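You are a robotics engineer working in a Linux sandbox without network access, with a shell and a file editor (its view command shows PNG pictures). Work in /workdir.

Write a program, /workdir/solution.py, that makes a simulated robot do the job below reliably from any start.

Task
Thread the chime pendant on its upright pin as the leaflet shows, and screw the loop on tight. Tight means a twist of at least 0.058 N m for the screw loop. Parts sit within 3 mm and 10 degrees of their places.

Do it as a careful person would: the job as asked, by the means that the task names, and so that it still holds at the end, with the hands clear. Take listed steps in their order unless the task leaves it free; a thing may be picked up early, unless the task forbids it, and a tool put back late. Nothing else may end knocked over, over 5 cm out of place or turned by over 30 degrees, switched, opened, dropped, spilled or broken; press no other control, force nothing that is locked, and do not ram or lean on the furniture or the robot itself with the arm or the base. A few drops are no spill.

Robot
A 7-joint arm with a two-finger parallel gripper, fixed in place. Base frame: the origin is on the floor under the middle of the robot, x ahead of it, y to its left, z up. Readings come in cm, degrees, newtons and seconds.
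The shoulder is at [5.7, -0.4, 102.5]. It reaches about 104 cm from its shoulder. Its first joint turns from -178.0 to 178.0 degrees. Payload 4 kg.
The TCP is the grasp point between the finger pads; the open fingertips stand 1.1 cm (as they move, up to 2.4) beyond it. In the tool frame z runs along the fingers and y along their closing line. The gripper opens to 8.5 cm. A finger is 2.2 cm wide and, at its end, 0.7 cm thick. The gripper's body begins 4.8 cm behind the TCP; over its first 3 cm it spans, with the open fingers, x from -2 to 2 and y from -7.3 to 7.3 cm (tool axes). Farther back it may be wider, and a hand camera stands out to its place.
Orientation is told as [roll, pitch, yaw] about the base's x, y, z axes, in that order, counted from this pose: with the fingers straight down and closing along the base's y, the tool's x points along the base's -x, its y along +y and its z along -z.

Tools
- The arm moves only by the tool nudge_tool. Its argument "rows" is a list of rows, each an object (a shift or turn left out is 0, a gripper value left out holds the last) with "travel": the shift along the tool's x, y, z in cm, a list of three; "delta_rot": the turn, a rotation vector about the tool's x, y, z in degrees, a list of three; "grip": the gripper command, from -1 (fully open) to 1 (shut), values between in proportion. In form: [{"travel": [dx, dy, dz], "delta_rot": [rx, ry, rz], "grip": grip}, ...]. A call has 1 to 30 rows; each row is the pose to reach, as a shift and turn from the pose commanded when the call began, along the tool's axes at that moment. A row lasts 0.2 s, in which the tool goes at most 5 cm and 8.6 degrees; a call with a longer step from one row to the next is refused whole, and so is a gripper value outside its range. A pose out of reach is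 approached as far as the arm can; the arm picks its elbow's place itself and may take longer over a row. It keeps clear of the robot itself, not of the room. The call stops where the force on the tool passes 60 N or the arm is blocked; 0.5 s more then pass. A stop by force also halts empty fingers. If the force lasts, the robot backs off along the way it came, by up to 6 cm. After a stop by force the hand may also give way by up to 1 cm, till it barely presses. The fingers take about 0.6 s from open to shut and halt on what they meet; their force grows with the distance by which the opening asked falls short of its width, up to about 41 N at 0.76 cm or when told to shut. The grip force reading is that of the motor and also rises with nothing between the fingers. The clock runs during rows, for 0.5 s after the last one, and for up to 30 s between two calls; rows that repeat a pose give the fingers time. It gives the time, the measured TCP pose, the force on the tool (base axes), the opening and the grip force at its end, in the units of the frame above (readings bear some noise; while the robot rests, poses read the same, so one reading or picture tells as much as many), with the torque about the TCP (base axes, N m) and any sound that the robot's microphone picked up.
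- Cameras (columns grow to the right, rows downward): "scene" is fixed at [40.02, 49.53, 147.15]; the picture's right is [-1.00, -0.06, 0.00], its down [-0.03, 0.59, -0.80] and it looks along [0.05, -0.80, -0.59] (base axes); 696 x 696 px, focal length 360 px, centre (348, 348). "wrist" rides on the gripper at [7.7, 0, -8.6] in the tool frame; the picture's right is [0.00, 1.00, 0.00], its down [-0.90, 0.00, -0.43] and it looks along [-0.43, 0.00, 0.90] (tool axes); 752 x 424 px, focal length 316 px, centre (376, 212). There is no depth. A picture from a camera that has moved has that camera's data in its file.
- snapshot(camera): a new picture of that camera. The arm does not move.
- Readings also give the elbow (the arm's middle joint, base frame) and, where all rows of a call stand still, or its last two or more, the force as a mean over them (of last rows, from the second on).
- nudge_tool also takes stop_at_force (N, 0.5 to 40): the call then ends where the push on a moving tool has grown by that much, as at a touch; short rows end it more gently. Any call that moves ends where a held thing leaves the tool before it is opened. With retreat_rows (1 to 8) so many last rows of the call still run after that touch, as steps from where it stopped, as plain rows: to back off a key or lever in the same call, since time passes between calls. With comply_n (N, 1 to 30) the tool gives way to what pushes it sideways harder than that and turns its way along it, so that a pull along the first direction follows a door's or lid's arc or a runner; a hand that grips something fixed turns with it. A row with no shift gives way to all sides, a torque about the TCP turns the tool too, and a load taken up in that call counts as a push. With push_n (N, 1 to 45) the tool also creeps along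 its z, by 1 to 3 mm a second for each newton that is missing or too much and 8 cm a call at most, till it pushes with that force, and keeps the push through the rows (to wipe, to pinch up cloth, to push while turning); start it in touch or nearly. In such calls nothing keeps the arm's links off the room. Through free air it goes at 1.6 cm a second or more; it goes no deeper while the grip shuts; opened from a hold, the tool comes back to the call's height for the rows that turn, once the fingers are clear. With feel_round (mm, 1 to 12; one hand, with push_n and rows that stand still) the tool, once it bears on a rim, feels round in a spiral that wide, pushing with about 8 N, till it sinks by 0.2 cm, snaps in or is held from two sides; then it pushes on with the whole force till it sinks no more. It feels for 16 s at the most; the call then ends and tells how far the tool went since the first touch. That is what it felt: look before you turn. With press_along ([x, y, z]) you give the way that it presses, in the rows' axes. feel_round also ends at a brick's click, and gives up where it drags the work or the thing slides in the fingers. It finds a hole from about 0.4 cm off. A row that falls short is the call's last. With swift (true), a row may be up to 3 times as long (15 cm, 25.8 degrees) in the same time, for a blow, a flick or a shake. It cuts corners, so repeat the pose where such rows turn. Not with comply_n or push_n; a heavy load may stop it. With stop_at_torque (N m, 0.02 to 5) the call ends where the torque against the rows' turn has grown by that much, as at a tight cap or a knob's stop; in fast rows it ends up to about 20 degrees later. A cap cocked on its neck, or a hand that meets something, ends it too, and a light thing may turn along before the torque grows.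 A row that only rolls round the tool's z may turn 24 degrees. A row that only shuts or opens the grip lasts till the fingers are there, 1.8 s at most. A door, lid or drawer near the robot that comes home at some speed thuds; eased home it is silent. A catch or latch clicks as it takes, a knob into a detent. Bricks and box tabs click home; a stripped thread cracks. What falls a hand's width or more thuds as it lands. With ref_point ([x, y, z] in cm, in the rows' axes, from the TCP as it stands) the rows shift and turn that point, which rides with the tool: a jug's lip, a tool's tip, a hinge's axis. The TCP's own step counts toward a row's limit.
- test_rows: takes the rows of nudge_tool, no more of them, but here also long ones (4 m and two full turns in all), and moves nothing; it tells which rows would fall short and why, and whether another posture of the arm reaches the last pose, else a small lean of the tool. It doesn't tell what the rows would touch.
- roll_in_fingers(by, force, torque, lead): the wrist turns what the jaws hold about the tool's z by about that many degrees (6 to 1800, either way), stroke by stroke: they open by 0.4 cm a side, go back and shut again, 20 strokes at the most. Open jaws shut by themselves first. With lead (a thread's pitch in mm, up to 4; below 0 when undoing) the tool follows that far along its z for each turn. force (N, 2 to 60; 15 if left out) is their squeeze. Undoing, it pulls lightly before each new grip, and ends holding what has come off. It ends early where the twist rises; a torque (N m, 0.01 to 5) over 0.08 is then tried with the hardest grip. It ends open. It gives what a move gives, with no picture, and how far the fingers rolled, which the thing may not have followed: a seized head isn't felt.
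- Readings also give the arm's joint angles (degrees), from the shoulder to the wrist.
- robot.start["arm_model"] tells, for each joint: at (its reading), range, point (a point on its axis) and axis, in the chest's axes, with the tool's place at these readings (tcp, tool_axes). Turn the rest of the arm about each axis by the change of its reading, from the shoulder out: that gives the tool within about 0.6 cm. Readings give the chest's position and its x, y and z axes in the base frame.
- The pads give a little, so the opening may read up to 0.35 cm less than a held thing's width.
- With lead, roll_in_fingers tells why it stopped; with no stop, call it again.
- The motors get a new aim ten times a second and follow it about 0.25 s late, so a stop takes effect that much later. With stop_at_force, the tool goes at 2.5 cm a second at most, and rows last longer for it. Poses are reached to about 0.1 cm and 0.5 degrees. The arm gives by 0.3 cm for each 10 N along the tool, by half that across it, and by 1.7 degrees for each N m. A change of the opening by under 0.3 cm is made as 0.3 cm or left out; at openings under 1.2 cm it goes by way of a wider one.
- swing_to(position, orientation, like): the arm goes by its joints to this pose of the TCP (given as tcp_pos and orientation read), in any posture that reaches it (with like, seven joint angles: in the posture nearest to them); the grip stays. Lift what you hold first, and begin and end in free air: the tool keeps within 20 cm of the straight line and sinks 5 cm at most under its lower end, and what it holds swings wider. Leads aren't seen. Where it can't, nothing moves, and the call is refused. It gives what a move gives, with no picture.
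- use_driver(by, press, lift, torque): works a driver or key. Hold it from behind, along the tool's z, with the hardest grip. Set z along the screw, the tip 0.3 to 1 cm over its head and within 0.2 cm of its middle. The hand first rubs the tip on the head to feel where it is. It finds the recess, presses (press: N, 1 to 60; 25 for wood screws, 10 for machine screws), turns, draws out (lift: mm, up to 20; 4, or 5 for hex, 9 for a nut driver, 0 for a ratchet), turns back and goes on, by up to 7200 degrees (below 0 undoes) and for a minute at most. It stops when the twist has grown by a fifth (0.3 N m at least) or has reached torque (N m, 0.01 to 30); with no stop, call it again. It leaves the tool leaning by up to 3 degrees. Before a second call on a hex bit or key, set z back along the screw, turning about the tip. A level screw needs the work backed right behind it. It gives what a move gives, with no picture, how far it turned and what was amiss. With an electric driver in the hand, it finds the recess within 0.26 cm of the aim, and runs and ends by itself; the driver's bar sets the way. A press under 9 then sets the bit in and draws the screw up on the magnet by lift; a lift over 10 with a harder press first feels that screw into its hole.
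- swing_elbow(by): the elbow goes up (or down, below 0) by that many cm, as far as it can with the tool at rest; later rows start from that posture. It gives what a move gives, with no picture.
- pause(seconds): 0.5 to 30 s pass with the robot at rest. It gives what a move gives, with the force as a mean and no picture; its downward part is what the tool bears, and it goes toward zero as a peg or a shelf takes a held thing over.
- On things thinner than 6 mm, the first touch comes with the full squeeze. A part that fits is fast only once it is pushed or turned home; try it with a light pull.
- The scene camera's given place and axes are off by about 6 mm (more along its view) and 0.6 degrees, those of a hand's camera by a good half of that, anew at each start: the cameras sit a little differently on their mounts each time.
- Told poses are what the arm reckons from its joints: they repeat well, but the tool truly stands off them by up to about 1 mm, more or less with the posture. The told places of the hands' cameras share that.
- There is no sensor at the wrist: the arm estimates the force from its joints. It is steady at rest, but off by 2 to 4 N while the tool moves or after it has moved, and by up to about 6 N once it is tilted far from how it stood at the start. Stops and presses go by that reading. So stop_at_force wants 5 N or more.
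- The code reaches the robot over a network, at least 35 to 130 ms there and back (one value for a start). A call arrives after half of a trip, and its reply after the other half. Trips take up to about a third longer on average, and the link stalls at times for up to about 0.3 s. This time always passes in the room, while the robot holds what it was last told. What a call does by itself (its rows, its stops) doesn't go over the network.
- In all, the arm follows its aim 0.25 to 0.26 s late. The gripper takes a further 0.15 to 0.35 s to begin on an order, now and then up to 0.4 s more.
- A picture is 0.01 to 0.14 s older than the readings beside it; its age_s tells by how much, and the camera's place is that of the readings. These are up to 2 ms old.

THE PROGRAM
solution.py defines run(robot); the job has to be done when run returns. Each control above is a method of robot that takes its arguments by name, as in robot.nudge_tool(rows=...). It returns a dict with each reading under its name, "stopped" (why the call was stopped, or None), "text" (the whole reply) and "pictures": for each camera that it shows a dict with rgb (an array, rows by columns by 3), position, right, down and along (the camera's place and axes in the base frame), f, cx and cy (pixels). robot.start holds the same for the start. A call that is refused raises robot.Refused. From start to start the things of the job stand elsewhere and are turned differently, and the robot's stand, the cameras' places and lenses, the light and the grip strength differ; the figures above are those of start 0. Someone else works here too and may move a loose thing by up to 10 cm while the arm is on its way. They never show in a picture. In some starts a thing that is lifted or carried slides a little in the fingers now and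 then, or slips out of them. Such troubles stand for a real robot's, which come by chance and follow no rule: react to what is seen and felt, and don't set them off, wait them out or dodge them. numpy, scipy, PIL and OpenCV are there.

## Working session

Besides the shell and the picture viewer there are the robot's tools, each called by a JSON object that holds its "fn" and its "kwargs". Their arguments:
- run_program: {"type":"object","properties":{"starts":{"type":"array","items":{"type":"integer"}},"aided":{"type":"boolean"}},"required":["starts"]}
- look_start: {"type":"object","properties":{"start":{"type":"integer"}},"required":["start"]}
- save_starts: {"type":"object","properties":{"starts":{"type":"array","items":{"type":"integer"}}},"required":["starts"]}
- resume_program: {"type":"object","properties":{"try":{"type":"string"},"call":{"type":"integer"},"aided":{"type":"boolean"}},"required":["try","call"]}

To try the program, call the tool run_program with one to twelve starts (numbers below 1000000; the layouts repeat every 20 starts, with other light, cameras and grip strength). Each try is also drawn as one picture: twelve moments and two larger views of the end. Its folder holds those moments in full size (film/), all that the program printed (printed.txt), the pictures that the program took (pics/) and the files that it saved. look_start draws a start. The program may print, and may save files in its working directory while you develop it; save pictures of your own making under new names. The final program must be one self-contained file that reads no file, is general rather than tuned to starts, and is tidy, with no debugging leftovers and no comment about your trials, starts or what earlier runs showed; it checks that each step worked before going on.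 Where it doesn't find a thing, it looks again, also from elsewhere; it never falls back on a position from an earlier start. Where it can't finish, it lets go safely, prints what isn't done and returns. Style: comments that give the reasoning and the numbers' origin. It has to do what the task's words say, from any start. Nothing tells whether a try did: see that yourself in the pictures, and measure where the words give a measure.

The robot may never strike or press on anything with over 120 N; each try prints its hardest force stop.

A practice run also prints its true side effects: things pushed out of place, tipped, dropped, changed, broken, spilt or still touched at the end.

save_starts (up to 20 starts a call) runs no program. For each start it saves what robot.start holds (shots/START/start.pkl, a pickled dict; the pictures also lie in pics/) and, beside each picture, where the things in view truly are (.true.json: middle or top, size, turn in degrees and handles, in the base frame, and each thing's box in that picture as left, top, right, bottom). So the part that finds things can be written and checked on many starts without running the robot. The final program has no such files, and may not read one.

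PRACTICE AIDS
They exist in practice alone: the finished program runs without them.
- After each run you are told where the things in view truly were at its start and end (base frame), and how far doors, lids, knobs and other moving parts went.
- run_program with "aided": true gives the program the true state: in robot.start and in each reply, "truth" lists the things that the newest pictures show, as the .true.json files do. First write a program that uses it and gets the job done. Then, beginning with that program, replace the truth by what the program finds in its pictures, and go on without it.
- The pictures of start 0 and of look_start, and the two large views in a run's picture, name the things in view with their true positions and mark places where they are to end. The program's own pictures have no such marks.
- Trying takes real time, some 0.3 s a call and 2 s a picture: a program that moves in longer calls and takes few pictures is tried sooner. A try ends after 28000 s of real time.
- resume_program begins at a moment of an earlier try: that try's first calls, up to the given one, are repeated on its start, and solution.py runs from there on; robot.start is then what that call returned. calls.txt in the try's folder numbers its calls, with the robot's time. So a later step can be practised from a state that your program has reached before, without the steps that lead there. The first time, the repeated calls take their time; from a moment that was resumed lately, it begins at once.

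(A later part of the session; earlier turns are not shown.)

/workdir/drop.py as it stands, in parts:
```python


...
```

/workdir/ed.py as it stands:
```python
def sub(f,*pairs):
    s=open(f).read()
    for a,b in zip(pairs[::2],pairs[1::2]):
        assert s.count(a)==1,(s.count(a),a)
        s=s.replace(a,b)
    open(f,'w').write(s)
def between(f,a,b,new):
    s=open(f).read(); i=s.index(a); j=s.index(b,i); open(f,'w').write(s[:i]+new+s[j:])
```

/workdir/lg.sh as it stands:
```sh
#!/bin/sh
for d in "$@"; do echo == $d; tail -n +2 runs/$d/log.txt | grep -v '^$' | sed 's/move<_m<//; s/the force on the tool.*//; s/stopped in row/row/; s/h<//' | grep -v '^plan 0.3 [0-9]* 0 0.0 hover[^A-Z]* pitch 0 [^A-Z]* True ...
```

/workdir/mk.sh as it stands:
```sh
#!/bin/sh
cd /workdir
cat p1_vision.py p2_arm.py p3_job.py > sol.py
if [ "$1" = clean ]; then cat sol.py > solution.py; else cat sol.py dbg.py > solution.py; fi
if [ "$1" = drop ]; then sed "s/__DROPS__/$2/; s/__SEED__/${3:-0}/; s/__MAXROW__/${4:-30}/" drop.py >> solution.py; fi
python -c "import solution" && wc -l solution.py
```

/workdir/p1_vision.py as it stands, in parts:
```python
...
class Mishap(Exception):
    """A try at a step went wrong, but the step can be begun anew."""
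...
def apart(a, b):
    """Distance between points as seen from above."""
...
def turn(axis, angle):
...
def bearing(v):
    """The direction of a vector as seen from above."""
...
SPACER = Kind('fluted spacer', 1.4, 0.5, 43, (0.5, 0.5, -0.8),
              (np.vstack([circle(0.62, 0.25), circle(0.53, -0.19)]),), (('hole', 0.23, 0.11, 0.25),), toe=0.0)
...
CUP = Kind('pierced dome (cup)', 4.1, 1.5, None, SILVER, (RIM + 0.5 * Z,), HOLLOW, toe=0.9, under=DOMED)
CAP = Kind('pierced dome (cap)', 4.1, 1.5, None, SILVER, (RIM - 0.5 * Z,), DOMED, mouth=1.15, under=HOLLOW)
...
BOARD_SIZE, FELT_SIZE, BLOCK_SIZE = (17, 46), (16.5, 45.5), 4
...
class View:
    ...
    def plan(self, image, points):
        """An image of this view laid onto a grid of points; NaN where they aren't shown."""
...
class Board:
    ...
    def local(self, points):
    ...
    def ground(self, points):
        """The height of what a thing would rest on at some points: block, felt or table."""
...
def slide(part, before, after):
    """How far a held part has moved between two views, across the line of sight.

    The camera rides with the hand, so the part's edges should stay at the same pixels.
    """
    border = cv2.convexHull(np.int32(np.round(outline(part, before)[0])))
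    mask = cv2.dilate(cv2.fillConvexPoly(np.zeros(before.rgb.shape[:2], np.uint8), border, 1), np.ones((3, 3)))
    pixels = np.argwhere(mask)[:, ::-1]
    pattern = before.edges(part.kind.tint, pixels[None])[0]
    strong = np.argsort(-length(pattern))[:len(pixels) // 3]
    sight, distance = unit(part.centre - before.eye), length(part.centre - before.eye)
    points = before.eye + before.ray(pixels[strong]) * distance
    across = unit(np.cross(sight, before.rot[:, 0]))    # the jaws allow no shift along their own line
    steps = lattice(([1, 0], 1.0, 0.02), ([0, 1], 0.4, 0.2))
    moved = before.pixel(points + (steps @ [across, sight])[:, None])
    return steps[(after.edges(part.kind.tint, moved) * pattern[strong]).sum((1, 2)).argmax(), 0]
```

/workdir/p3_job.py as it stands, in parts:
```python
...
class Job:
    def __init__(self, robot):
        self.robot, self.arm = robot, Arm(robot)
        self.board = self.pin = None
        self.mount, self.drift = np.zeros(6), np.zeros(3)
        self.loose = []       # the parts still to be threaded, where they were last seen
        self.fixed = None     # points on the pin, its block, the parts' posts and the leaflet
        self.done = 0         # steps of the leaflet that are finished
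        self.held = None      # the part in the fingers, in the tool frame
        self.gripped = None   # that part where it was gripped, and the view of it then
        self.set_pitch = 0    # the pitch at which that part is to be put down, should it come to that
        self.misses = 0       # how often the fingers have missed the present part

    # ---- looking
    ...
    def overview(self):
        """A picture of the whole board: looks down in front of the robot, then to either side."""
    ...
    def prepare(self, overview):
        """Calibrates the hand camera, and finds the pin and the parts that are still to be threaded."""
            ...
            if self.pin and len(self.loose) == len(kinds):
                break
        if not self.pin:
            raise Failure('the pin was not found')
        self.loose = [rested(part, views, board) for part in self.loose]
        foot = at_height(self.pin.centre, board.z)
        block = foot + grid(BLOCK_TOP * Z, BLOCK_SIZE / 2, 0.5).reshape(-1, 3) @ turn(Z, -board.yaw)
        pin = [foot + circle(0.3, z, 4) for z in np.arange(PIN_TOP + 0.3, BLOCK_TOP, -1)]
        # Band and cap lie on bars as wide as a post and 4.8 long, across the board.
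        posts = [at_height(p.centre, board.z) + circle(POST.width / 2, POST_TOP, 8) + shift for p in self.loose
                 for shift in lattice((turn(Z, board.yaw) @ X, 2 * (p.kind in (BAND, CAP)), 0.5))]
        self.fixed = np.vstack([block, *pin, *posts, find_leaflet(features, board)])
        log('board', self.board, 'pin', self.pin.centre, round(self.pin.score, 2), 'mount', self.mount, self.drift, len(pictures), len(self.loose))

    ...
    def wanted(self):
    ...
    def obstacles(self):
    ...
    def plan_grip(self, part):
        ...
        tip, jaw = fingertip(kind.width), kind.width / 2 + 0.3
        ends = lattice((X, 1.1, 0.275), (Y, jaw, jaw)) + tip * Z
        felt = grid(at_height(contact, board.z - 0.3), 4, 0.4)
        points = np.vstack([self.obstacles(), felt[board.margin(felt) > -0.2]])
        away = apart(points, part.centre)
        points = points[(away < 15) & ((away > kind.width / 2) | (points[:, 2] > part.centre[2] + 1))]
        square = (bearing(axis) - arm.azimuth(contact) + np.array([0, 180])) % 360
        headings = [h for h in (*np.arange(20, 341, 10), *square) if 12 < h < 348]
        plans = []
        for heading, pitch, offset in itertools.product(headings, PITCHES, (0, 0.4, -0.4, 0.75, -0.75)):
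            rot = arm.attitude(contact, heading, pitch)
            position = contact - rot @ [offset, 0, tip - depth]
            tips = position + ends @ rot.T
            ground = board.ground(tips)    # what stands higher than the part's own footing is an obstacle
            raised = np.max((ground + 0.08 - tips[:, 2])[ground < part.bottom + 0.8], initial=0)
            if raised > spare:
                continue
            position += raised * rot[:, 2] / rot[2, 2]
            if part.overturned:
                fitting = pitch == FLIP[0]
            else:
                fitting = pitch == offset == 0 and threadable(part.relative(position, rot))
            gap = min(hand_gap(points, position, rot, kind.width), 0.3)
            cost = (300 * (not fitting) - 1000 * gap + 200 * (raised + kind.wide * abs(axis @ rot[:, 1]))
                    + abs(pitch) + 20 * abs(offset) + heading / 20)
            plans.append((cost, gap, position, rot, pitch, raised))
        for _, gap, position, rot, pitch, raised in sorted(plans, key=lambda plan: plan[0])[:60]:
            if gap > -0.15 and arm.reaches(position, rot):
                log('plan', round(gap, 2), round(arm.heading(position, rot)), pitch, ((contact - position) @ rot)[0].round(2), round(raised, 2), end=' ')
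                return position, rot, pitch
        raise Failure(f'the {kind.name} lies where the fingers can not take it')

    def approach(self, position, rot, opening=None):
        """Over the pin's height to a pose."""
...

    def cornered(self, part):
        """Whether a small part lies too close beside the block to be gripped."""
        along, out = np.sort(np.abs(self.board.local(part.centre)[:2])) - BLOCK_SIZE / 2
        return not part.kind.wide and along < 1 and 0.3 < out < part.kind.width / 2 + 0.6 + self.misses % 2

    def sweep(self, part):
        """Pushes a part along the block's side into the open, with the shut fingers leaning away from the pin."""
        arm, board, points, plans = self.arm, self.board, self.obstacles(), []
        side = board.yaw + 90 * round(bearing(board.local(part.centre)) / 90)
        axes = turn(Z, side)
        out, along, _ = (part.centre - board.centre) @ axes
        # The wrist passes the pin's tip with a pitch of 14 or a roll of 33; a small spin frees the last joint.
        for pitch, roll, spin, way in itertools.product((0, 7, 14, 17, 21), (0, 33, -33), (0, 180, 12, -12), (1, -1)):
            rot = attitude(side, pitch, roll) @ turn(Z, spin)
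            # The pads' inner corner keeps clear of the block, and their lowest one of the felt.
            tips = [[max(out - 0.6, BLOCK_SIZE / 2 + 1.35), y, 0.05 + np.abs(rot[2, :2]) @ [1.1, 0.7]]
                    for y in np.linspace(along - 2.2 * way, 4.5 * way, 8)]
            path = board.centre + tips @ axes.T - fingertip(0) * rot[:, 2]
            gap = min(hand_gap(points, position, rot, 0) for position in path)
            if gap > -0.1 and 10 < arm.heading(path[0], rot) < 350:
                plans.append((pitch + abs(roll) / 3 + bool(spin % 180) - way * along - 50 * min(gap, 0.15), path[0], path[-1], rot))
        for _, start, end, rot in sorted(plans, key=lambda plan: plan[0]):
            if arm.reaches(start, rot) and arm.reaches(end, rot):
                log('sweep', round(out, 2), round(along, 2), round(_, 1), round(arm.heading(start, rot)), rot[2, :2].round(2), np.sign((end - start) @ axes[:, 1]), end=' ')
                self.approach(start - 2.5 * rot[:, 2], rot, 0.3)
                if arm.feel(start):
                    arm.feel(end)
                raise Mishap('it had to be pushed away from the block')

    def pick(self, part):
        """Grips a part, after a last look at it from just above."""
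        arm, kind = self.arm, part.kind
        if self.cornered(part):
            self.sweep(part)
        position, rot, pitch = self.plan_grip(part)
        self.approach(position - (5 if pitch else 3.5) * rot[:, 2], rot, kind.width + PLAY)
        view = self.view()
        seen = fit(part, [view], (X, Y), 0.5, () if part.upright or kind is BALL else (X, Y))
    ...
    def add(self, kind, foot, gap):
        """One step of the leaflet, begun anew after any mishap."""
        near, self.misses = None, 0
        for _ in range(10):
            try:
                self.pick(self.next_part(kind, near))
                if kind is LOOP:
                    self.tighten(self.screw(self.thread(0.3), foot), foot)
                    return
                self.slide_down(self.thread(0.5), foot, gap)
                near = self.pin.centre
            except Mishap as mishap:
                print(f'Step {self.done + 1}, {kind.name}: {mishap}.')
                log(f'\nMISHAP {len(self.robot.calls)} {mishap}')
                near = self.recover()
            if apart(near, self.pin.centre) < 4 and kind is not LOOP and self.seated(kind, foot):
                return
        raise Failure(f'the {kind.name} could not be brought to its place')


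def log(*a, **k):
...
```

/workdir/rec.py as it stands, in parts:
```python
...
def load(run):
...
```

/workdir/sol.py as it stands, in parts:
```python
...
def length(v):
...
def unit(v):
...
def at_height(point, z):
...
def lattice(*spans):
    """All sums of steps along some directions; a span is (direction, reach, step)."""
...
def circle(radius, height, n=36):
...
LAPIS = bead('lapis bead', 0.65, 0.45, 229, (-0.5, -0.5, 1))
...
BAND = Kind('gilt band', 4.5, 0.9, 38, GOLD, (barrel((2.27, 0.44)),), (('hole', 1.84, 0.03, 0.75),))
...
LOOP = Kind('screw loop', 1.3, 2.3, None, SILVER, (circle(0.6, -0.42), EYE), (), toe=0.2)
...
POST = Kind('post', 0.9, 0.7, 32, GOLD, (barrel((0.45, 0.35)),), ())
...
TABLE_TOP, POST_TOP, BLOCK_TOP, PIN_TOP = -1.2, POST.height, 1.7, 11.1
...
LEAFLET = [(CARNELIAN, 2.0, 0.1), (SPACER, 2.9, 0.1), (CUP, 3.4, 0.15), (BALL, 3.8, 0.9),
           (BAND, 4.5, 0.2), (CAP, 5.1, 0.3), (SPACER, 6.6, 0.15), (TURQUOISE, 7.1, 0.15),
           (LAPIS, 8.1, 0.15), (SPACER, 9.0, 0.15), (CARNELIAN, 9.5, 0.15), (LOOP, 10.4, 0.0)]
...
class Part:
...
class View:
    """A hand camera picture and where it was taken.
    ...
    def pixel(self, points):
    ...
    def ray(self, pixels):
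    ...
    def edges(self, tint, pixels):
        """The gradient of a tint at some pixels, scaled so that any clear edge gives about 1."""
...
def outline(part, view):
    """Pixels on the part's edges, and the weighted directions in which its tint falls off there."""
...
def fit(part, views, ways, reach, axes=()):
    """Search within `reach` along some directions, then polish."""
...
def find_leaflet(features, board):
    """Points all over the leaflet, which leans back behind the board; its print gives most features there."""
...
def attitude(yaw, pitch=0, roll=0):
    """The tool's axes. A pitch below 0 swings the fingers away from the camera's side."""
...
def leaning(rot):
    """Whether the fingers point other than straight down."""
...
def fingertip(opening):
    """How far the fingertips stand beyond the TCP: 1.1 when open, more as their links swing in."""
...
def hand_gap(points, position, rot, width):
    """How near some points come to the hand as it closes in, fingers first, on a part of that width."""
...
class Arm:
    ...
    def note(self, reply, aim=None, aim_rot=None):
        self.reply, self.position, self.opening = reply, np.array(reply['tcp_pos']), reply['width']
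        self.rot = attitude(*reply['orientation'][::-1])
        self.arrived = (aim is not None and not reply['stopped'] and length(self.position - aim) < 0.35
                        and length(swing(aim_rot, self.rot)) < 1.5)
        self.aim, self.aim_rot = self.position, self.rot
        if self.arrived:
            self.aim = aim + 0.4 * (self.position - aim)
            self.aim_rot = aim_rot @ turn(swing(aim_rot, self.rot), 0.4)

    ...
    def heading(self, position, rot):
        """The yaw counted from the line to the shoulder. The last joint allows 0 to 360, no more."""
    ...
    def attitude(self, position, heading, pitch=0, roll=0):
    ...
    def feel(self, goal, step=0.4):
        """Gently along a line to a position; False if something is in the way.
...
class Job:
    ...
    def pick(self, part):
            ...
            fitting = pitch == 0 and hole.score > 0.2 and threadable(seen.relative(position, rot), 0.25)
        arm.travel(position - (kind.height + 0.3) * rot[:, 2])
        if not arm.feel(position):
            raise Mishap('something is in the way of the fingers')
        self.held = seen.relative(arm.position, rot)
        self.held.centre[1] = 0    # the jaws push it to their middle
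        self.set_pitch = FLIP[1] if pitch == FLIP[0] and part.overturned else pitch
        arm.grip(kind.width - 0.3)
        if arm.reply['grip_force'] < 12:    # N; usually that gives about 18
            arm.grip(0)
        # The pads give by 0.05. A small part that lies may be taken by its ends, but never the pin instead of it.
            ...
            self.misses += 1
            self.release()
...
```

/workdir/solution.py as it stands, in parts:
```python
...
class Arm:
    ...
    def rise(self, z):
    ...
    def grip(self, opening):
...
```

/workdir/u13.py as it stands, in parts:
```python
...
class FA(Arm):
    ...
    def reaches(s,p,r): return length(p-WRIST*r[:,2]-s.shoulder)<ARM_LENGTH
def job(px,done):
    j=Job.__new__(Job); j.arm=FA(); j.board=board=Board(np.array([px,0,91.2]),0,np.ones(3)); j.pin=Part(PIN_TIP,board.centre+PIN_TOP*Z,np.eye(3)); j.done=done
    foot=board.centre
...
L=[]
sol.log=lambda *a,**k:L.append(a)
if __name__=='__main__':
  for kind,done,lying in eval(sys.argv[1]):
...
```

View /workdir/view/z.png

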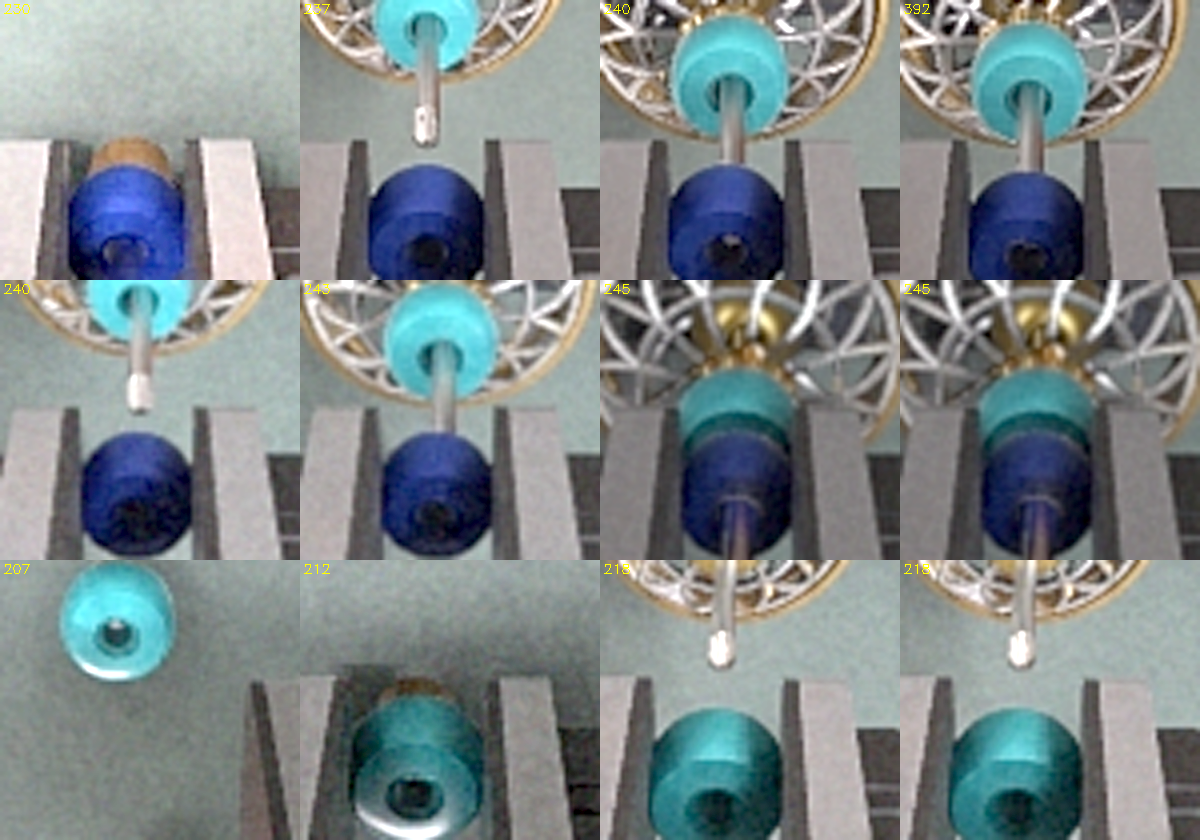

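```bash
cd /workdir; cat > u17.py <<'E'
from rec import *
import sol,sys,os
from sol import *
from multiprocessing import Pool
def curve(part,before,after):
    border = cv2.convexHull(np.int32(np.round(outline(part, before)[0])))
    mask = cv2.dilate(cv2.fillConvexPoly(np.zeros(before.rgb.shape[:2], np.uint8), border, 1), np.ones((3, 3)))
    pixels = np.argwhere(mask)[:, ::-1]
    pattern = before.edges(part.kind.tint, pixels[None])[0]
    strong = np.argsort(-length(pattern))[:len(pixels) // 3]
    sight, distance = unit(part.centre - before.eye), length(part.centre - before.eye)
    points = before.eye + before.ray(pixels[strong]) * distance
    across = unit(np.cross(sight, before.rot[:, 0]))
    steps = lattice(([1, 0], 1.0, 0.02), ([0, 1], 0.4, 0.2))
    moved = before.pixel(points + (steps @ [across, sight])[:, None])
    sc=(after.edges(part.kind.tint, moved) * pattern[strong]).sum((1, 2))/(pattern[strong]**2).sum()
    return steps[::5,0],sc.reshape(-1,5).max(1)
def one(run):
    cv2.setNumThreads(1)
    try: R=load(run)
    except Exception: return []
    if R.get('board') is None: return []
    out=[];g=None
    V=lambda s:View(s['pic'],R['mount'],R['drift'],R['board'][2])
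    for s in R['shots']:
        if s['step'] is None or s['step']>11 or 'rgb' not in s['pic']: continue
        kind=LEAFLET[s['step']][0]; L=s['last']; rot=attitude(*L['orientation'][::-1])
        if s['name'].startswith('picture<view<pick'):
            g=None
            if abs(L['width']-kind.width)<.11 and L['grip_force']>8 and not leaning(rot):
                v=V(s); p=Part(kind,np.array(L['tcp_pos'])+rot@[0,0,fingertip(kind.width)+kind.toe-kind.height/2],np.eye(3))
                if kind is not LOOP: p=fit(p,[v],(X,Y),.3)
                g=(p,v,s)
        elif g and (s['name'].startswith('picture<view<thread') or s['name'].startswith('picture<view<slide_down')) and not leaning(rot):
            p,v,s0=g; x,c=curve(p,v,V(s)); c2=None
            if kind is LAPIS: c2=curve(replace(p,kind=replace(kind,tint=(0,-1,1))),v,V(s))[1]
            out.append((run,s0['call'],s['call'],s['step'],x,c,c2,s0['file'],s['file']))
    return out
if __name__=='__main__':
    runs=[r for r in sorted(os.listdir('runs')) if r>='017' and os.path.exists(f'runs/{r}/rec.pkl')]
    with Pool(8) as P: A=sum(P.map(one,runs),[])
    pickle.dump(A,open('slides.pkl','wb')); print(len(runs),len(A))
    for run,c0,c1,st,x,c,c2,*_ in A:
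        b=x[c.argmax()]
        if abs(b)>.11:
            near=np.abs(x)<.11
            print(run,c1,st,f'{b:.2f} best {c.max():.2f} near {c[near].max():.2f} at {x[near][c[near].argmax()]:.2f} ratio {c[near].max()/c.max():.2f}', '' if c2 is None else f'| {x[c2.argmax()]:.2f} {c2.max():.2f} far {c2[np.abs(x)>.3].max():.2f}')
    for st in range(12):
        q=[(c[np.abs(x)<.11].max(),c[np.abs(x)>.3].max()/c[np.abs(x)<.11].max()) for _,_,_,s,x,c,*_ in A if s==st and abs(x[c.argmax()])<.11]
        q=np.array(q); print(st,len(q),'near min/med',q[:,0].min().round(2),np.median(q[:,0]).round(2),'far/near max, 95%',q[:,1].max().round(2),np.percentile(q[:,1],95).round(2))
E
nproc; time python u17.py
```

```text
2
60 1333
018_start9 137 4 -0.18 best 0.61 near 0.45 at -0.10 ratio 0.73 
018_start9 141 4 -0.18 best 0.64 near 0.50 at -0.10 ratio 0.78 
022_start23 264 9 -0.12 best 0.69 near 0.67 at -0.10 ratio 0.98 
022_start30 132 4 -0.28 best 0.63 near 0.26 at -0.10 ratio 0.42 
022_start30 316 8 -0.12 best 0.87 near 0.85 at -0.10 ratio 0.97 | -0.12 0.89 far 0.33
022_start35 233 3 0.26 best 0.74 near 0.39 at -0.10 ratio 0.53 
023_start43 281 10 -0.12 best 0.79 near 0.72 at -0.10 ratio 0.91 
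023_start44 296 11 -0.26 best 0.49 near 0.20 at -0.10 ratio 0.40 
024_start16 84 2 -0.20 best 0.34 near 0.15 at -0.10 ratio 0.45 
024_start17 165 4 -0.12 best 0.66 near 0.64 at -0.10 ratio 0.96 
025_start17 141 4 -0.20 best 0.47 near 0.43 at -0.10 ratio 0.91 
025_start43 161 4 -0.24 best 0.65 near 0.34 at -0.10 ratio 0.52 
027_start48 668 8 -0.68 best 0.56 near 0.55 at -0.02 ratio 0.98 | -0.02 0.64 far 0.43
029_start47 1210 7 -0.12 best 0.61 near 0.60 at -0.10 ratio 0.98 
030_start100 218 7 0.12 best 0.81 near 0.80 at 0.10 ratio 0.99 
030_start102 245 8 -0.76 best 0.55 near 0.49 at -0.02 ratio 0.89 | -0.04 0.59 far 0.37
030_start106 242 8 -0.70 best 0.45 near 0.42 at -0.02 ratio 0.94 | -0.02 0.53 far 0.31
030_start106 283 8 -0.76 best 0.48 near 0.44 at -0.06 ratio 0.91 | -0.04 0.58 far 0.36
030_start106 353 8 -0.66 best 0.49 near 0.40 at -0.06 ratio 0.83 | -0.06 0.53 far 0.35
030_start108 87 2 -0.14 best 0.26 near 0.23 at -0.10 ratio 0.90 
0 154 near min/med 0.43 0.79 far/near max, 95% 0.51 0.42
1 135 near min/med 0.5 0.69 far/near max, 95% 0.94 0.82
2 137 near min/med 0.11 0.28 far/near max, 95% 0.85 0.54
3 124 near min/med 0.65 0.82 far/near max, 95% 0.53 0.47
4 141 near min/med 0.56 0.67 far/near max, 95% 0.42 0.37
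5 114 near min/med 0.11 0.56 far/near max, 95% 0.61 0.35
6 92 near min/med 0.45 0.69 far/near max, 95% 0.68 0.59
7 92 near min/med 0.44 0.73 far/near max, 95% 0.67 0.63
8 97 near min/med 0.32 0.72 far/near max, 95% 1.0 0.96
9 86 near min/med 0.43 0.65 far/near max, 95% 0.7 0.53
10 81 near min/med 0.5 0.77 far/near max, 95% 0.96 0.85
11 60 near min/med 0.39 0.61 far/near max, 95% 0.67 0.54
real	1m4.052s
user	1m57.513s
sys	0m8.145s
```

```bash
cd /workdir; python - <<'E'
from ed import *
sub('p1_vision.py','''    return steps[(after.edges(part.kind.tint, moved) * pattern[strong]).sum((1, 2)).argmax(), 0]
''','''    scores = (after.edges(part.kind.tint, moved) * pattern[strong]).sum((1, 2))
    # A bead on the pin, seen behind the held one, matches about as well; so a far shift has to stand out.
    return steps[(scores * np.where(np.abs(steps[:, 0]) < 0.4, 1, 0.6)).argmax(), 0]
''')
between('p3_job.py','''    def cornered(self, part):''','''    def pick(self, part):''','''    def cornered(self, part):
        """Whether a small part can't be gripped since it lies close beside the block, or on it under the cup."""
        along, out = np.sort(np.abs(self.board.local(part.centre)[:2])) - BLOCK_SIZE / 2
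        return (not part.kind.wide and along < 1 and out < part.kind.width / 2 + 0.6 + self.misses % 2
                and (out > 0.3 or CUP not in self.wanted()))

    def sweep(self, part):
        """Pushes a part along the block's side into the open, with the shut fingers leaning away from the pin."""
        arm, board, points, plans = self.arm, self.board, self.obstacles(), []
        points = points[apart(points, part.centre) < 22]
        side = board.yaw + 90 * round(bearing(board.local(part.centre)) / 90)
        out, along, _ = turn(Z, side).T
        ends = lattice((X, 1.2, 0.2), (Y, 0.8, 0.8)) + fingertip(0) * Z
        # The wrist passes the pin's tip with a pitch of 14 or a roll of 33; a small spin frees the last joint.
        for pitch, roll, spin, shift, way in itertools.product((0, 7, 14, 17, 21, 30, 35, 40), (0, 33, -33),
                                                               (0, 180, 12, -12), np.arange(-0.6, 1, 0.1), (1, -1)):
            rot = attitude(side, pitch, roll) @ turn(Z, spin)
            position = part.centre + shift * out - fingertip(0) * rot[:, 2]
            stroke = 4.5 - way * along @ (part.centre - board.centre)
            path = position + np.outer(np.linspace(-2.2, stroke, 8), way * along)
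            tips = path[:, None] + ends @ rot.T
            raised = (board.ground(tips) + 0.05 - tips[..., 2]).max() * Z
            miss = hand_gap(part.centre[None], position + raised, rot, 0)    # how far they pass from its middle
            if miss < 0.4 and 10 < arm.heading(position, rot) < 350:
                cost = 100 * max(miss, -0.1) + pitch / 2 + abs(roll) / 6 + bool(spin % 180) + stroke
                plans.append((cost, path + raised, rot, miss, pitch, roll, spin, round(shift, 1), way))
        for _, path, rot, *info in sorted(plans, key=lambda plan: plan[0]):
            if all(hand_gap(points, p, rot, 0) > -0.1 for p in path) and all(arm.reaches(p, rot) for p in path[::7]):
                log('sweep', np.round(info, 2), end=' ')
                self.approach(path[0] - 2.5 * rot[:, 2], rot, 0.3)
                if arm.feel(path[0]):
                    arm.feel(path[-1])
                raise Mishap('it had to be pushed away from the block')

''')
E
./mk.sh; cat > u15.py <<'E'
from u13 import *
import time
class Done(Exception): pass
for kind in (SPACER,LAPIS):
 for px,py in ((55.5,-5),(65.5,5)):
  for done,r in ((1,2.9),(8,2.9),(6,1.4),(8,1.8)):
    j=job(px,done); j.board.centre[1]=py; j.pin.centre[1]=py; j.fixed[:,1]+=py; j.loose[0].centre[1]=py; c=j.board.centre
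    j.approach=lambda *a:(_ for _ in ()).throw(Done())
    if done<3: j.loose+=[Part(CUP,c+[4,10,1.45],np.eye(3)),Part(CAP,c+[4,-10,1.45],np.eye(3))]
    y,z=np.mgrid[-8:8:.7,-1.2:22:.7].reshape(2,-1); j.fixed=np.vstack([j.fixed,c+np.c_[12+0.55*z,y,z]])
    t0=time.time(); print(kind.name[:3],px,done,r,end=': ')
    for s in range(3):
        try: j.sweep(Part(kind,j.board.centre+turn(Z,90*s)@[r,.2,kind.height/2+1.7*(r<2)],np.eye(3))); print('none',end=' | ')
        except Done: print(*L[-1][1],end=' | ')
    print(round(time.time()-t0))
E
python u15.py
```

```text
1414 solution.py
flu 55.5 1 2.9: 0.16 14.0 0.0 180.0 0.3 1.0 | 0.16 14.0 0.0 180.0 0.3 1.0 | 0.23 17.0 0.0 0.0 0.3 1.0 | 1
flu 55.5 8 2.9: 0.16 14.0 0.0 180.0 0.3 1.0 | 0.16 14.0 0.0 180.0 0.3 1.0 | 0.23 17.0 0.0 0.0 0.3 1.0 | 1
flu 55.5 6 1.4: 0.12 30.0 0.0 -12.0 0.9 1.0 | 0.05 30.0 0.0 0.0 0.8 1.0 | 0.05 30.0 0.0 0.0 0.8 1.0 | 1
flu 55.5 8 1.8: -0.11 17.0 0.0 180.0 0.9 1.0 | -0.11 17.0 0.0 0.0 0.9 1.0 | -0.11 17.0 0.0 0.0 0.9 1.0 | 1
flu 65.5 1 2.9: none | 0.16 14.0 0.0 180.0 0.3 1.0 | 0.23 17.0 0.0 0.0 0.3 1.0 | 1
flu 65.5 8 2.9: 0.4 7.0 33.0 180.0 0.8 -1.0 | 0.16 14.0 0.0 180.0 0.3 1.0 | 0.23 17.0 0.0 0.0 0.3 1.0 | 1
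flu 65.5 6 1.4: none | 0.05 30.0 0.0 0.0 0.8 1.0 | 0.05 30.0 0.0 0.0 0.8 1.0 | 1
flu 65.5 8 1.8: none | -0.11 17.0 0.0 0.0 0.9 1.0 | -0.11 17.0 0.0 0.0 0.9 1.0 | 1
lap 55.5 1 2.9: -0.03 14.0 0.0 180.0 0.3 1.0 | -0.03 14.0 0.0 180.0 0.3 1.0 | 0.04 17.0 0.0 0.0 0.3 1.0 | 1
lap 55.5 8 2.9: -0.03 14.0 0.0 180.0 0.3 1.0 | -0.03 14.0 0.0 180.0 0.3 1.0 | 0.04 17.0 0.0 0.0 0.3 1.0 | 1
lap 55.5 6 1.4: -0.05 30.0 0.0 -12.0 0.9 1.0 | -0.11 30.0 0.0 0.0 0.8 1.0 | -0.11 30.0 0.0 0.0 0.8 1.0 | 1
lap 55.5 8 1.8: -0.05 17.0 0.0 180.0 0.9 1.0 | -0.32 21.0 0.0 0.0 0.6 1.0 | -0.23 21.0 0.0 0.0 0.7 1.0 | 1
lap 65.5 1 2.9: none | -0.03 14.0 0.0 180.0 0.3 1.0 | 0.04 17.0 0.0 0.0 0.3 1.0 | 1
lap 65.5 8 2.9: 0.23 7.0 33.0 180.0 0.8 -1.0 | -0.03 14.0 0.0 180.0 0.3 1.0 | 0.04 17.0 0.0 0.0 0.3 1.0 | 1
lap 65.5 6 1.4: none | -0.11 30.0 0.0 0.0 0.8 1.0 | -0.11 30.0 0.0 0.0 0.8 1.0 | 1
lap 65.5 8 1.8: none | -0.32 21.0 0.0 0.0 0.6 1.0 | -0.23 21.0 0.0 0.0 0.7 1.0 | 1
```

```bash
cd /workdir; python - <<'E'
from ed import *
sub('p3_job.py','''        ends = lattice((X, 1.2, 0.2), (Y, 0.8, 0.8)) + fingertip(0) * Z
''','''        ends = lattice((X, 1.2, 0.2), (Y, 0.8, 0.8)) + fingertip(0) * Z
        track = part.centre + lattice((along, 1.2, 0.3))
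''','hand_gap(part.centre[None], position + raised','hand_gap(track, position + raised','np.arange(-0.6, 1, 0.1)','np.arange(-0.3, 1.4, 0.1)')
E
./mk.sh; python u15.py; grep -n "^\(19[5-9]\|20[0-4]\) " runs/030_start105/calls.txt; cat > res.py <<'E'


# ---- resume harness
_i2 = Job.__init__
def _i3(self, robot): _i2(self, robot); self.done = __DONE__
Job.__init__ = _i3
def run2(robot):
    job = Job(robot)
    try:
        job.arm.grip(3); job.arm.rise(job.arm.position[2] + 6)
        job.prepare(job.overview())
        for step in LEAFLET[job.done:__UPTO__]:
            job.add(*step); job.done += 1
        print('ok')
    except (Failure, Mishap) as f: print('FAIL', f)
_run = run2
E
sed 's/__DONE__/6/; s/__UPTO__/7/' res.py >> solution.py
```

```text
1415 solution.py
flu 55.5 1 2.9: 0.16 14.0 0.0 180.0 0.3 1.0 | -0.12 0.0 -33.0 12.0 0.8 1.0 | -0.12 0.0 -33.0 12.0 0.8 1.0 | 1
flu 55.5 8 2.9: -0.09 7.0 -33.0 180.0 0.8 1.0 | -0.09 7.0 -33.0 0.0 0.8 1.0 | -0.09 7.0 -33.0 0.0 0.8 1.0 | 1
flu 55.5 6 1.4: 0.06 21.0 0.0 -12.0 1.3 1.0 | -0.02 21.0 0.0 0.0 1.0 1.0 | 0.06 21.0 0.0 -12.0 1.3 1.0 | 2
flu 55.5 8 1.8: -0.11 17.0 0.0 180.0 0.9 1.0 | -0.11 17.0 0.0 0.0 0.9 1.0 | -0.11 17.0 0.0 0.0 0.9 1.0 | 1
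flu 65.5 1 2.9: none | -0.12 0.0 -33.0 12.0 0.8 1.0 | -0.12 0.0 -33.0 12.0 0.8 1.0 | 1
flu 65.5 8 2.9: -0.09 7.0 33.0 180.0 0.8 -1.0 | -0.09 7.0 -33.0 0.0 0.8 1.0 | -0.09 7.0 -33.0 0.0 0.8 1.0 | 1
flu 65.5 6 1.4: none | -0.02 21.0 0.0 0.0 1.0 1.0 | 0.06 21.0 0.0 -12.0 1.3 1.0 | 2
flu 65.5 8 1.8: none | -0.11 17.0 0.0 0.0 0.9 1.0 | -0.11 17.0 0.0 0.0 0.9 1.0 | 2
lap 55.5 1 2.9: -0.03 14.0 0.0 180.0 0.3 1.0 | -0.19 0.0 -33.0 12.0 0.8 1.0 | -0.19 0.0 -33.0 12.0 0.8 1.0 | 1
lap 55.5 8 2.9: -0.26 7.0 -33.0 180.0 0.8 1.0 | -0.26 7.0 -33.0 0.0 0.8 1.0 | -0.26 7.0 -33.0 0.0 0.8 1.0 | 1
lap 55.5 6 1.4: -0.09 30.0 0.0 -12.0 1.0 1.0 | -0.11 30.0 0.0 0.0 0.8 1.0 | -0.11 30.0 0.0 0.0 0.8 1.0 | 1
lap 55.5 8 1.8: -0.2 21.0 0.0 -12.0 0.9 1.0 | -0.32 21.0 0.0 0.0 0.6 1.0 | -0.23 21.0 0.0 0.0 0.7 1.0 | 1
lap 65.5 1 2.9: none | -0.19 0.0 -33.0 12.0 0.8 1.0 | -0.19 0.0 -33.0 12.0 0.8 1.0 | 2
lap 65.5 8 2.9: -0.26 7.0 33.0 180.0 0.8 -1.0 | -0.26 7.0 -33.0 0.0 0.8 1.0 | -0.26 7.0 -33.0 0.0 0.8 1.0 | 1
lap 65.5 6 1.4: none | -0.11 30.0 0.0 0.0 0.8 1.0 | -0.11 30.0 0.0 0.0 0.8 1.0 | 2
lap 65.5 8 1.8: none | -0.32 21.0 0.0 0.0 0.6 1.0 | -0.23 21.0 0.0 0.0 0.7 1.0 | 2
195:195 303.0 s snapshot
196:196 304.6 s nudge_tool
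197:197 305.8 s nudge_tool
198:198 308.2 s nudge_tool
199:199 309.8 s nudge_tool
200:200 311.0 s nudge_tool
201:201 312.6 s nudge_tool
202:202 314.5 s nudge_tool
203:203 316.7 s swing_to
204:204 318.1 s nudge_tool
```

{"fn": "resume_program", "kwargs": {"try": "030_start105", "call": 201, "aided": true}}

```text
start 105: the program ran to its end; ended at 394 s after 54 calls; force stops 0; side effects: none; picture: runs/031_start105/film.png
truly, at the start (base frame, cm): carnelian bead middle [50.0, 13.0, 92.3], turned -90.0 degrees; fluted spacer middle [50.0, -3.0, 92.1], turned -90.0 degrees; pierced dome middle [59.5, 15.0, 92.6], turned -90.0 degrees; chime ball middle [50.0, 23.5, 92.6], turned -90.0 degrees; gilt band middle [59.5, 23.5, 92.3], turned -90.0 degrees; pierced dome middle [59.5, -5.0, 92.6], turned -90.0 degrees; fluted spacer middle [50.0, -8.2, 92.1], turned -90.0 degrees; turquoise bead middle [55.9, -13.5, 92.4], turned -90.0 degrees; lapis bead middle [50.0, 18.2, 92.3], turned -90.0 degrees; fluted spacer middle [50.0, -13.5, 92.1], turned -90.0 degrees; carnelian bead middle [61.7, -13.5, 92.3], turned -90.0 degrees; screw loop middle [49.3, 5.0, 93.0], turned -90.0 degrees; pendant pin middle [55.5, 5.0, 96.8], turned -90.0 degrees
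truly, at the end (base frame, cm): pierced dome middle [55.5, 5.0, 95.3], turned -31.0 degrees; chime ball middle [55.5, 5.0, 95.7], turned -45.0 degrees; gilt band middle [55.6, 5.0, 96.2], turned -37.0 degrees; pierced dome middle [55.6, 5.0, 97.0], turned -10.0 degrees; fluted spacer middle [55.5, 5.0, 98.0], turned -4.0 degrees; turquoise bead middle [55.9, -13.5, 92.4], turned -90.0 degrees; fluted spacer middle [54.1, 4.9, 93.1], turned -79.0 degrees; carnelian bead middle [61.7, -13.5, 92.3], turned -90.0 degrees; screw loop middle [49.3, 5.0, 93.0], turned -90.0 degrees; pendant pin middle [55.5, 5.0, 96.8], turned -90.0 degrees; bead board middle [55.5, 5.0, 91.4], turned -90.0 degrees; pendant leaflet middle [74.5, 5.8, 102.0], turned -90.0 degrees; binding wire spool middle [76.0, -17.5, 92.5], turned -90.0 degrees; medium doming die middle [76.0, 32.0, 92.6], turned -90.0 degrees; silver ring middle [74.3, -26.3, 90.6], turned -90.0 degrees; silver ring middle [76.7, -26.3, 90.6], turned -90.0 degrees
ok
```

```bash
cd /workdir; cat runs/031_start105/log.txt | cut -c1-220; ./mk.sh; sed 's/__DONE__/6/; s/__UPTO__/10/' res.py >> solution.py
```

```text
board Board(centre=array([55.45,  4.92, 91.12]), yaw=-0.01825714111328125, balance=array([0.96, 0.98, 0.96])) pin [ 55.51   4.93 102.22] 0.92 mount [ 0.12  0.41 -0.14  0.46 -0.01  0.32] [-0.04  0.02  0.  ] 10 6
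plan 0.3 20 0 0.0 0.0 hover luted spacer [-0.01  0.  ] 1.78 grip [-0.04 -0.01  2.18] 1.56 1.34 22 slide -0.04 pitch 0 tip [ 0. -0.  0.] 1.07 slide -0.02 slide 0.00 seat [0.   0.   0.11] 0 1.38 True
1415 solution.py
```

{"fn": "resume_program", "kwargs": {"try": "030_start105", "call": 201, "aided": true}}

```text
start 105: the program ran to its end; ended at 914 s after 376 calls; force stops 0; side effects: none; picture: runs/032_start105/film.png
truly, at the start (base frame, cm): carnelian bead middle [50.0, 13.0, 92.3], turned -90.0 degrees; fluted spacer middle [50.0, -3.0, 92.1], turned -90.0 degrees; pierced dome middle [59.5, 15.0, 92.6], turned -90.0 degrees; chime ball middle [50.0, 23.5, 92.6], turned -90.0 degrees; gilt band middle [59.5, 23.5, 92.3], turned -90.0 degrees; pierced dome middle [59.5, -5.0, 92.6], turned -90.0 degrees; fluted spacer middle [50.0, -8.2, 92.1], turned -90.0 degrees; turquoise bead middle [55.9, -13.5, 92.4], turned -90.0 degrees; lapis bead middle [50.0, 18.2, 92.3], turned -90.0 degrees; fluted spacer middle [50.0, -13.5, 92.1], turned -90.0 degrees; carnelian bead middle [61.7, -13.5, 92.3], turned -90.0 degrees; screw loop middle [49.3, 5.0, 93.0], turned -90.0 degrees; pendant pin middle [55.5, 5.0, 96.8], turned -90.0 degrees
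truly, at the end (base frame, cm): pierced dome middle [55.5, 5.0, 95.3], turned -31.0 degrees; chime ball middle [55.5, 5.0, 95.7], turned -45.0 degrees; gilt band middle [55.6, 5.0, 96.2], turned -37.0 degrees; pierced dome middle [55.6, 5.0, 97.0], turned -10.0 degrees; fluted spacer middle [55.5, 4.9, 98.0], turned -5.0 degrees; turquoise bead middle [55.5, 4.9, 98.8], turned 6.0 degrees; lapis bead middle [55.5, 4.9, 99.7], turned -36.0 degrees; fluted spacer middle [57.5, -7.1, 91.4], turned 148.0 degrees; carnelian bead middle [61.7, -13.5, 92.3], turned -90.0 degrees; screw loop middle [49.3, 5.0, 93.0], turned -90.0 degrees; pendant pin middle [55.5, 5.0, 96.8], turned -90.0 degrees; bead board middle [55.5, 5.0, 91.4], turned -90.0 degrees; pendant leaflet middle [74.5, 5.8, 102.0], turned -90.0 degrees; binding wire spool middle [76.0, -17.5, 92.5], turned -90.0 degrees; silver ring middle [74.3, -26.3, 90.6], turned -90.0 degrees; silver ring middle [73.5, -28.7, 90.6], turned -90.0 degrees
Step 10, fluted spacer: it had to be pushed away from the block.
Step 10, fluted spacer: it had to be pushed away from the block.
Step 10, fluted spacer: the fingers did not close on its width.
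Step 10, fluted spacer: it has to be set down for a better grip.
Step 10, fluted spacer: something is in the way of the fingers.
Step 10, fluted spacer: something is in the way of the fingers.
Step 10, fluted spacer: something is in the way of the fingers.
Step 10, fluted spacer: something is in the way of the fingers.
Step 10, fluted spacer: something is in the way of the fingers.
Step 10, fluted spacer: something is in the way of the fingers.
FAIL the fluted spacer could not be brought to its place
```

```bash
cd /workdir; ./lg.sh 032_start105 | grep -v short | tail -n +5 | cut -c1-200 | head -50; cat tr.py
```

```text
sweep [-0.02 21.    0.    0.    1.    1.  ] 
MISHAP 133 it had to be pushed away from the block
found fluted spacer [54.26  1.88 91.35] 0 [0. 0. 1.] 1.76
sweep [-0.18  0.   33.   12.    0.9  -1.  ]   stop 163 feel<sweep<pick<add<run2 [52.16, 1.01, 93.8] [1.3, 0.1, 0.9] 0.19 row 9: 
MISHAP 165 it had to be pushed away from the block
found fluted spacer [50.67  2.01 91.35] 0 [0. 0. 1.] 1.75
plan 0.3 20 -12 0.75 0.15 hover luted spacer [-0.02  0.03] 1.74   stop 191 grip<pick<add<run2 [50.89, 2.14, 94.17] [1.4, -0.3, 0.3] 0.0 row 1: the held thing left the tool; the commande
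MISHAP 195 the fingers did not close on its width
found fluted spacer [50.75  2.04 91.35] 0 [0. 0. 1.] 1.81
plan 0.3 20 -12 0.75 0.15 hover luted spacer [-0.    0.02] 1.78 grip [ 0.74 -0.    2.28] 1.56 1.41 21 
MISHAP 226 it has to be set down for a better grip
found fluted spacer [57.49 -7.16 91.35] 0 [0. 0. 1.] 1.77
plan 0.3 20 0 0.0 0.08 hover luted spacer [0.   0.03] 1.77   stop 258 feel<pick<add<run2 [57.43, -7.14, 94.48] [1.7, -2.1, 2.6] 2.59 row 3: 
  stop 260 feel<pick<add<run2 [57.51, -7.12, 94.48] [1.5, -0.1, -0.1] 2.59 row 4: 
MISHAP 260 something is in the way of the fingers
found fluted spacer [57.48 -7.13 91.35] 0 [0. 0. 1.] 1.79
plan 0.3 20 0 0.0 0.08 hover luted spacer [0.02 0.  ] 1.81   stop 281 feel<pick<add<run2 [57.47, -7.09, 94.49] [0.0, -2.8, 0.3] 2.69 row 3: 
  stop 283 feel<pick<add<run2 [57.53, -7.09, 94.48] [2.7, -0.7, -0.8] 2.69 row 3: 
MISHAP 283 something is in the way of the fingers
found fluted spacer [57.49 -7.15 91.35] 0 [0. 0. 1.] 1.76
plan 0.3 20 0 0.0 0.08 hover luted spacer [0.   0.02] 1.75   stop 304 feel<pick<add<run2 [57.51, -7.16, 94.48] [0.9, 0.3, 1.3] 2.59 row 3: 
  stop 306 feel<pick<add<run2 [57.5, -7.17, 94.46] [2.6, 0.3, 0.9] 2.59 row 3: 
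MISHAP 306 something is in the way of the fingers
found fluted spacer [57.5  -7.15 91.35] 0 [0. 0. 1.] 1.75
plan 0.3 20 0 0.0 0.08 hover luted spacer [ 0.01 -0.01] 1.82   stop 327 feel<pick<add<run2 [57.47, -7.2, 94.48] [1.5, -0.5, 0.4] 2.69 row 3: 
  stop 329 feel<pick<add<run2 [57.54, -7.16, 94.47] [1.6, -0.6, 1.0] 2.62 row 3: 
MISHAP 329 something is in the way of the fingers
found fluted spacer [57.49 -7.15 91.35] 0 [0. 0. 1.] 1.73
plan 0.3 20 0 0.0 0.08 hover luted spacer [0.02 0.02] 1.79   stop 350 feel<pick<add<run2 [57.47, -7.09, 94.49] [1.2, -1.6, 0.2] 2.56 row 3: 
  stop 352 feel<pick<add<run2 [57.5, -7.09, 94.47] [2.8, -2.5, -0.4] 2.56 row 3: 
MISHAP 352 something is in the way of the fingers
found fluted spacer [57.49 -7.15 91.35] 0 [0. 0. 1.] 1.72
plan 0.3 20 0 0.0 0.08 hover luted spacer [0.   0.02] 1.81   stop 373 feel<pick<add<run2 [57.47, -7.14, 94.47] [0.9, -0.9, 1.4] 2.69 row 3: 
  stop 375 feel<pick<add<run2 [57.51, -7.15, 94.48] [2.2, -1.3, -1.3] 2.69 row 3: 
MISHAP 375 something is in the way of the fingers
import pickle,sys,numpy as np
from sol import attitude
np.set_printoptions(suppress=True,linewidth=220,precision=2)
R=pickle.load(open(f'runs/{sys.argv[1]}/rec.pkl','rb')); name=sys.argv[2]; a,b=map(int,sys.argv[3:5])
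last=None
for i,(n,where,k,r) in enumerate(R['calls'],1):
    if 'tcp_pos' in r and n!='snapshot': last=r
    if not a<=i<=b or n=='test_rows': continue
    T=[t for t in r.get('truth') or [] if name in t['name']]
    p=np.array(last['tcp_pos']); Rm=attitude(*last['orientation'][::-1]); s=''
    if T:
        t=min(T,key=lambda t:np.linalg.norm(t['centre']-p)); s=f"{t['centre']} t{t['tilt']} y{t['yaw']} hand{(t['centre']-p)@Rm}"
    w=where.replace('move<_m<','').split('<')
    print(i,n[:4],'<'.join(w[:2]),*([round(r['t'],1),p,last['orientation'][2],'w',last['width'],round(last['grip_force']),last['force'][2],'STOP' if r['stopped'] else ''] if n!='snapshot' else []),s)
```

```bash
cd /workdir; python - <<'E'
from ed import *
sub('p3_job.py','''        # Band and cap lie on bars as wide as a post and 4.8 long, across the board.
        posts = [at_height(p.centre, board.z) + circle(POST.width / 2, POST_TOP, 8) + shift for p in self.loose
                 for shift in lattice((turn(Z, board.yaw) @ X, 2 * (p.kind in (BAND, CAP)), 0.5))]
        self.fixed = np.vstack([block, *pin, *posts, find_leaflet(features, board)])
''','''        if not self.posts:    # band and cap lie on bars as wide as a post and 4.8 long, across the board
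            self.posts = [at_height(board.local(p.centre), POST_TOP) + circle(POST.width / 2, 0, 8) + shift
                          for p in self.loose for shift in lattice((X, 2 * (p.kind in (BAND, CAP)), 0.5))]
        posts = [board.centre + post @ turn(Z, -board.yaw) for post in self.posts]
        self.fixed = np.vstack([block, *pin, *posts, find_leaflet(features, board)])
''','''        self.fixed = None     #''','''        self.posts = []       # points on what the parts stood on at first, in the board's frame
        self.fixed = None     #''',
'''        self.misses = 0       # how often the fingers have missed the present part
''','''        self.tries = 0        # how often the present step has been begun anew
        self.misses = 0       # and how often the fingers have missed its part
''',
'''                    + abs(pitch) + 20 * abs(offset) + heading / 20)
''','''                    + abs(pitch) + 20 * abs(offset) + abs(heading - favoured) / 20)
''','''        plans = []
        for heading, pitch, offset in''','''        favoured, plans = 20 + 60 * (self.tries % 3), []    # a try may have failed at an obstacle that isn't known
        for heading, pitch, offset in''',
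'''        for _ in range(10):
            try:
                self.pick''','''        for self.tries in range(12):
            try:
                self.pick''',
'stroke = 4.5 -','stroke = 5.5 -')
sub('u13.py','j.done=done','j.done=done; j.tries=j.misses=0')
E
./mk.sh; python u15.py | head -8; ./mk.sh drop "range(12)" 5 32
```

```text
1418 solution.py
flu 55.5 1 2.9: 0.16 14.0 0.0 180.0 0.3 1.0 | -0.19 0.0 -33.0 12.0 0.7 1.0 | -0.19 0.0 -33.0 12.0 0.7 1.0 | 1
flu 55.5 8 2.9: -0.09 7.0 -33.0 180.0 0.8 1.0 | -0.09 7.0 -33.0 0.0 0.8 1.0 | -0.09 7.0 -33.0 0.0 0.8 1.0 | 1
flu 55.5 6 1.4: 0.06 21.0 0.0 -12.0 1.3 1.0 | -0.02 21.0 0.0 0.0 1.0 1.0 | 0.06 21.0 0.0 -12.0 1.3 1.0 | 2
flu 55.5 8 1.8: -0.11 17.0 0.0 180.0 0.9 1.0 | -0.11 17.0 0.0 0.0 0.9 1.0 | -0.11 17.0 0.0 0.0 0.9 1.0 | 1
flu 65.5 1 2.9: none | -0.19 0.0 -33.0 12.0 0.7 1.0 | -0.19 0.0 -33.0 12.0 0.7 1.0 | 2
flu 65.5 8 2.9: -0.09 7.0 33.0 180.0 0.8 -1.0 | -0.09 7.0 -33.0 0.0 0.8 1.0 | -0.09 7.0 -33.0 0.0 0.8 1.0 | 1
flu 65.5 6 1.4: none | -0.02 21.0 0.0 0.0 1.0 1.0 | 0.06 21.0 0.0 -12.0 1.3 1.0 | 2
flu 65.5 8 1.8: none | -0.11 17.0 0.0 0.0 0.9 1.0 | -0.11 17.0 0.0 0.0 0.9 1.0 | 2
1442 solution.py
```

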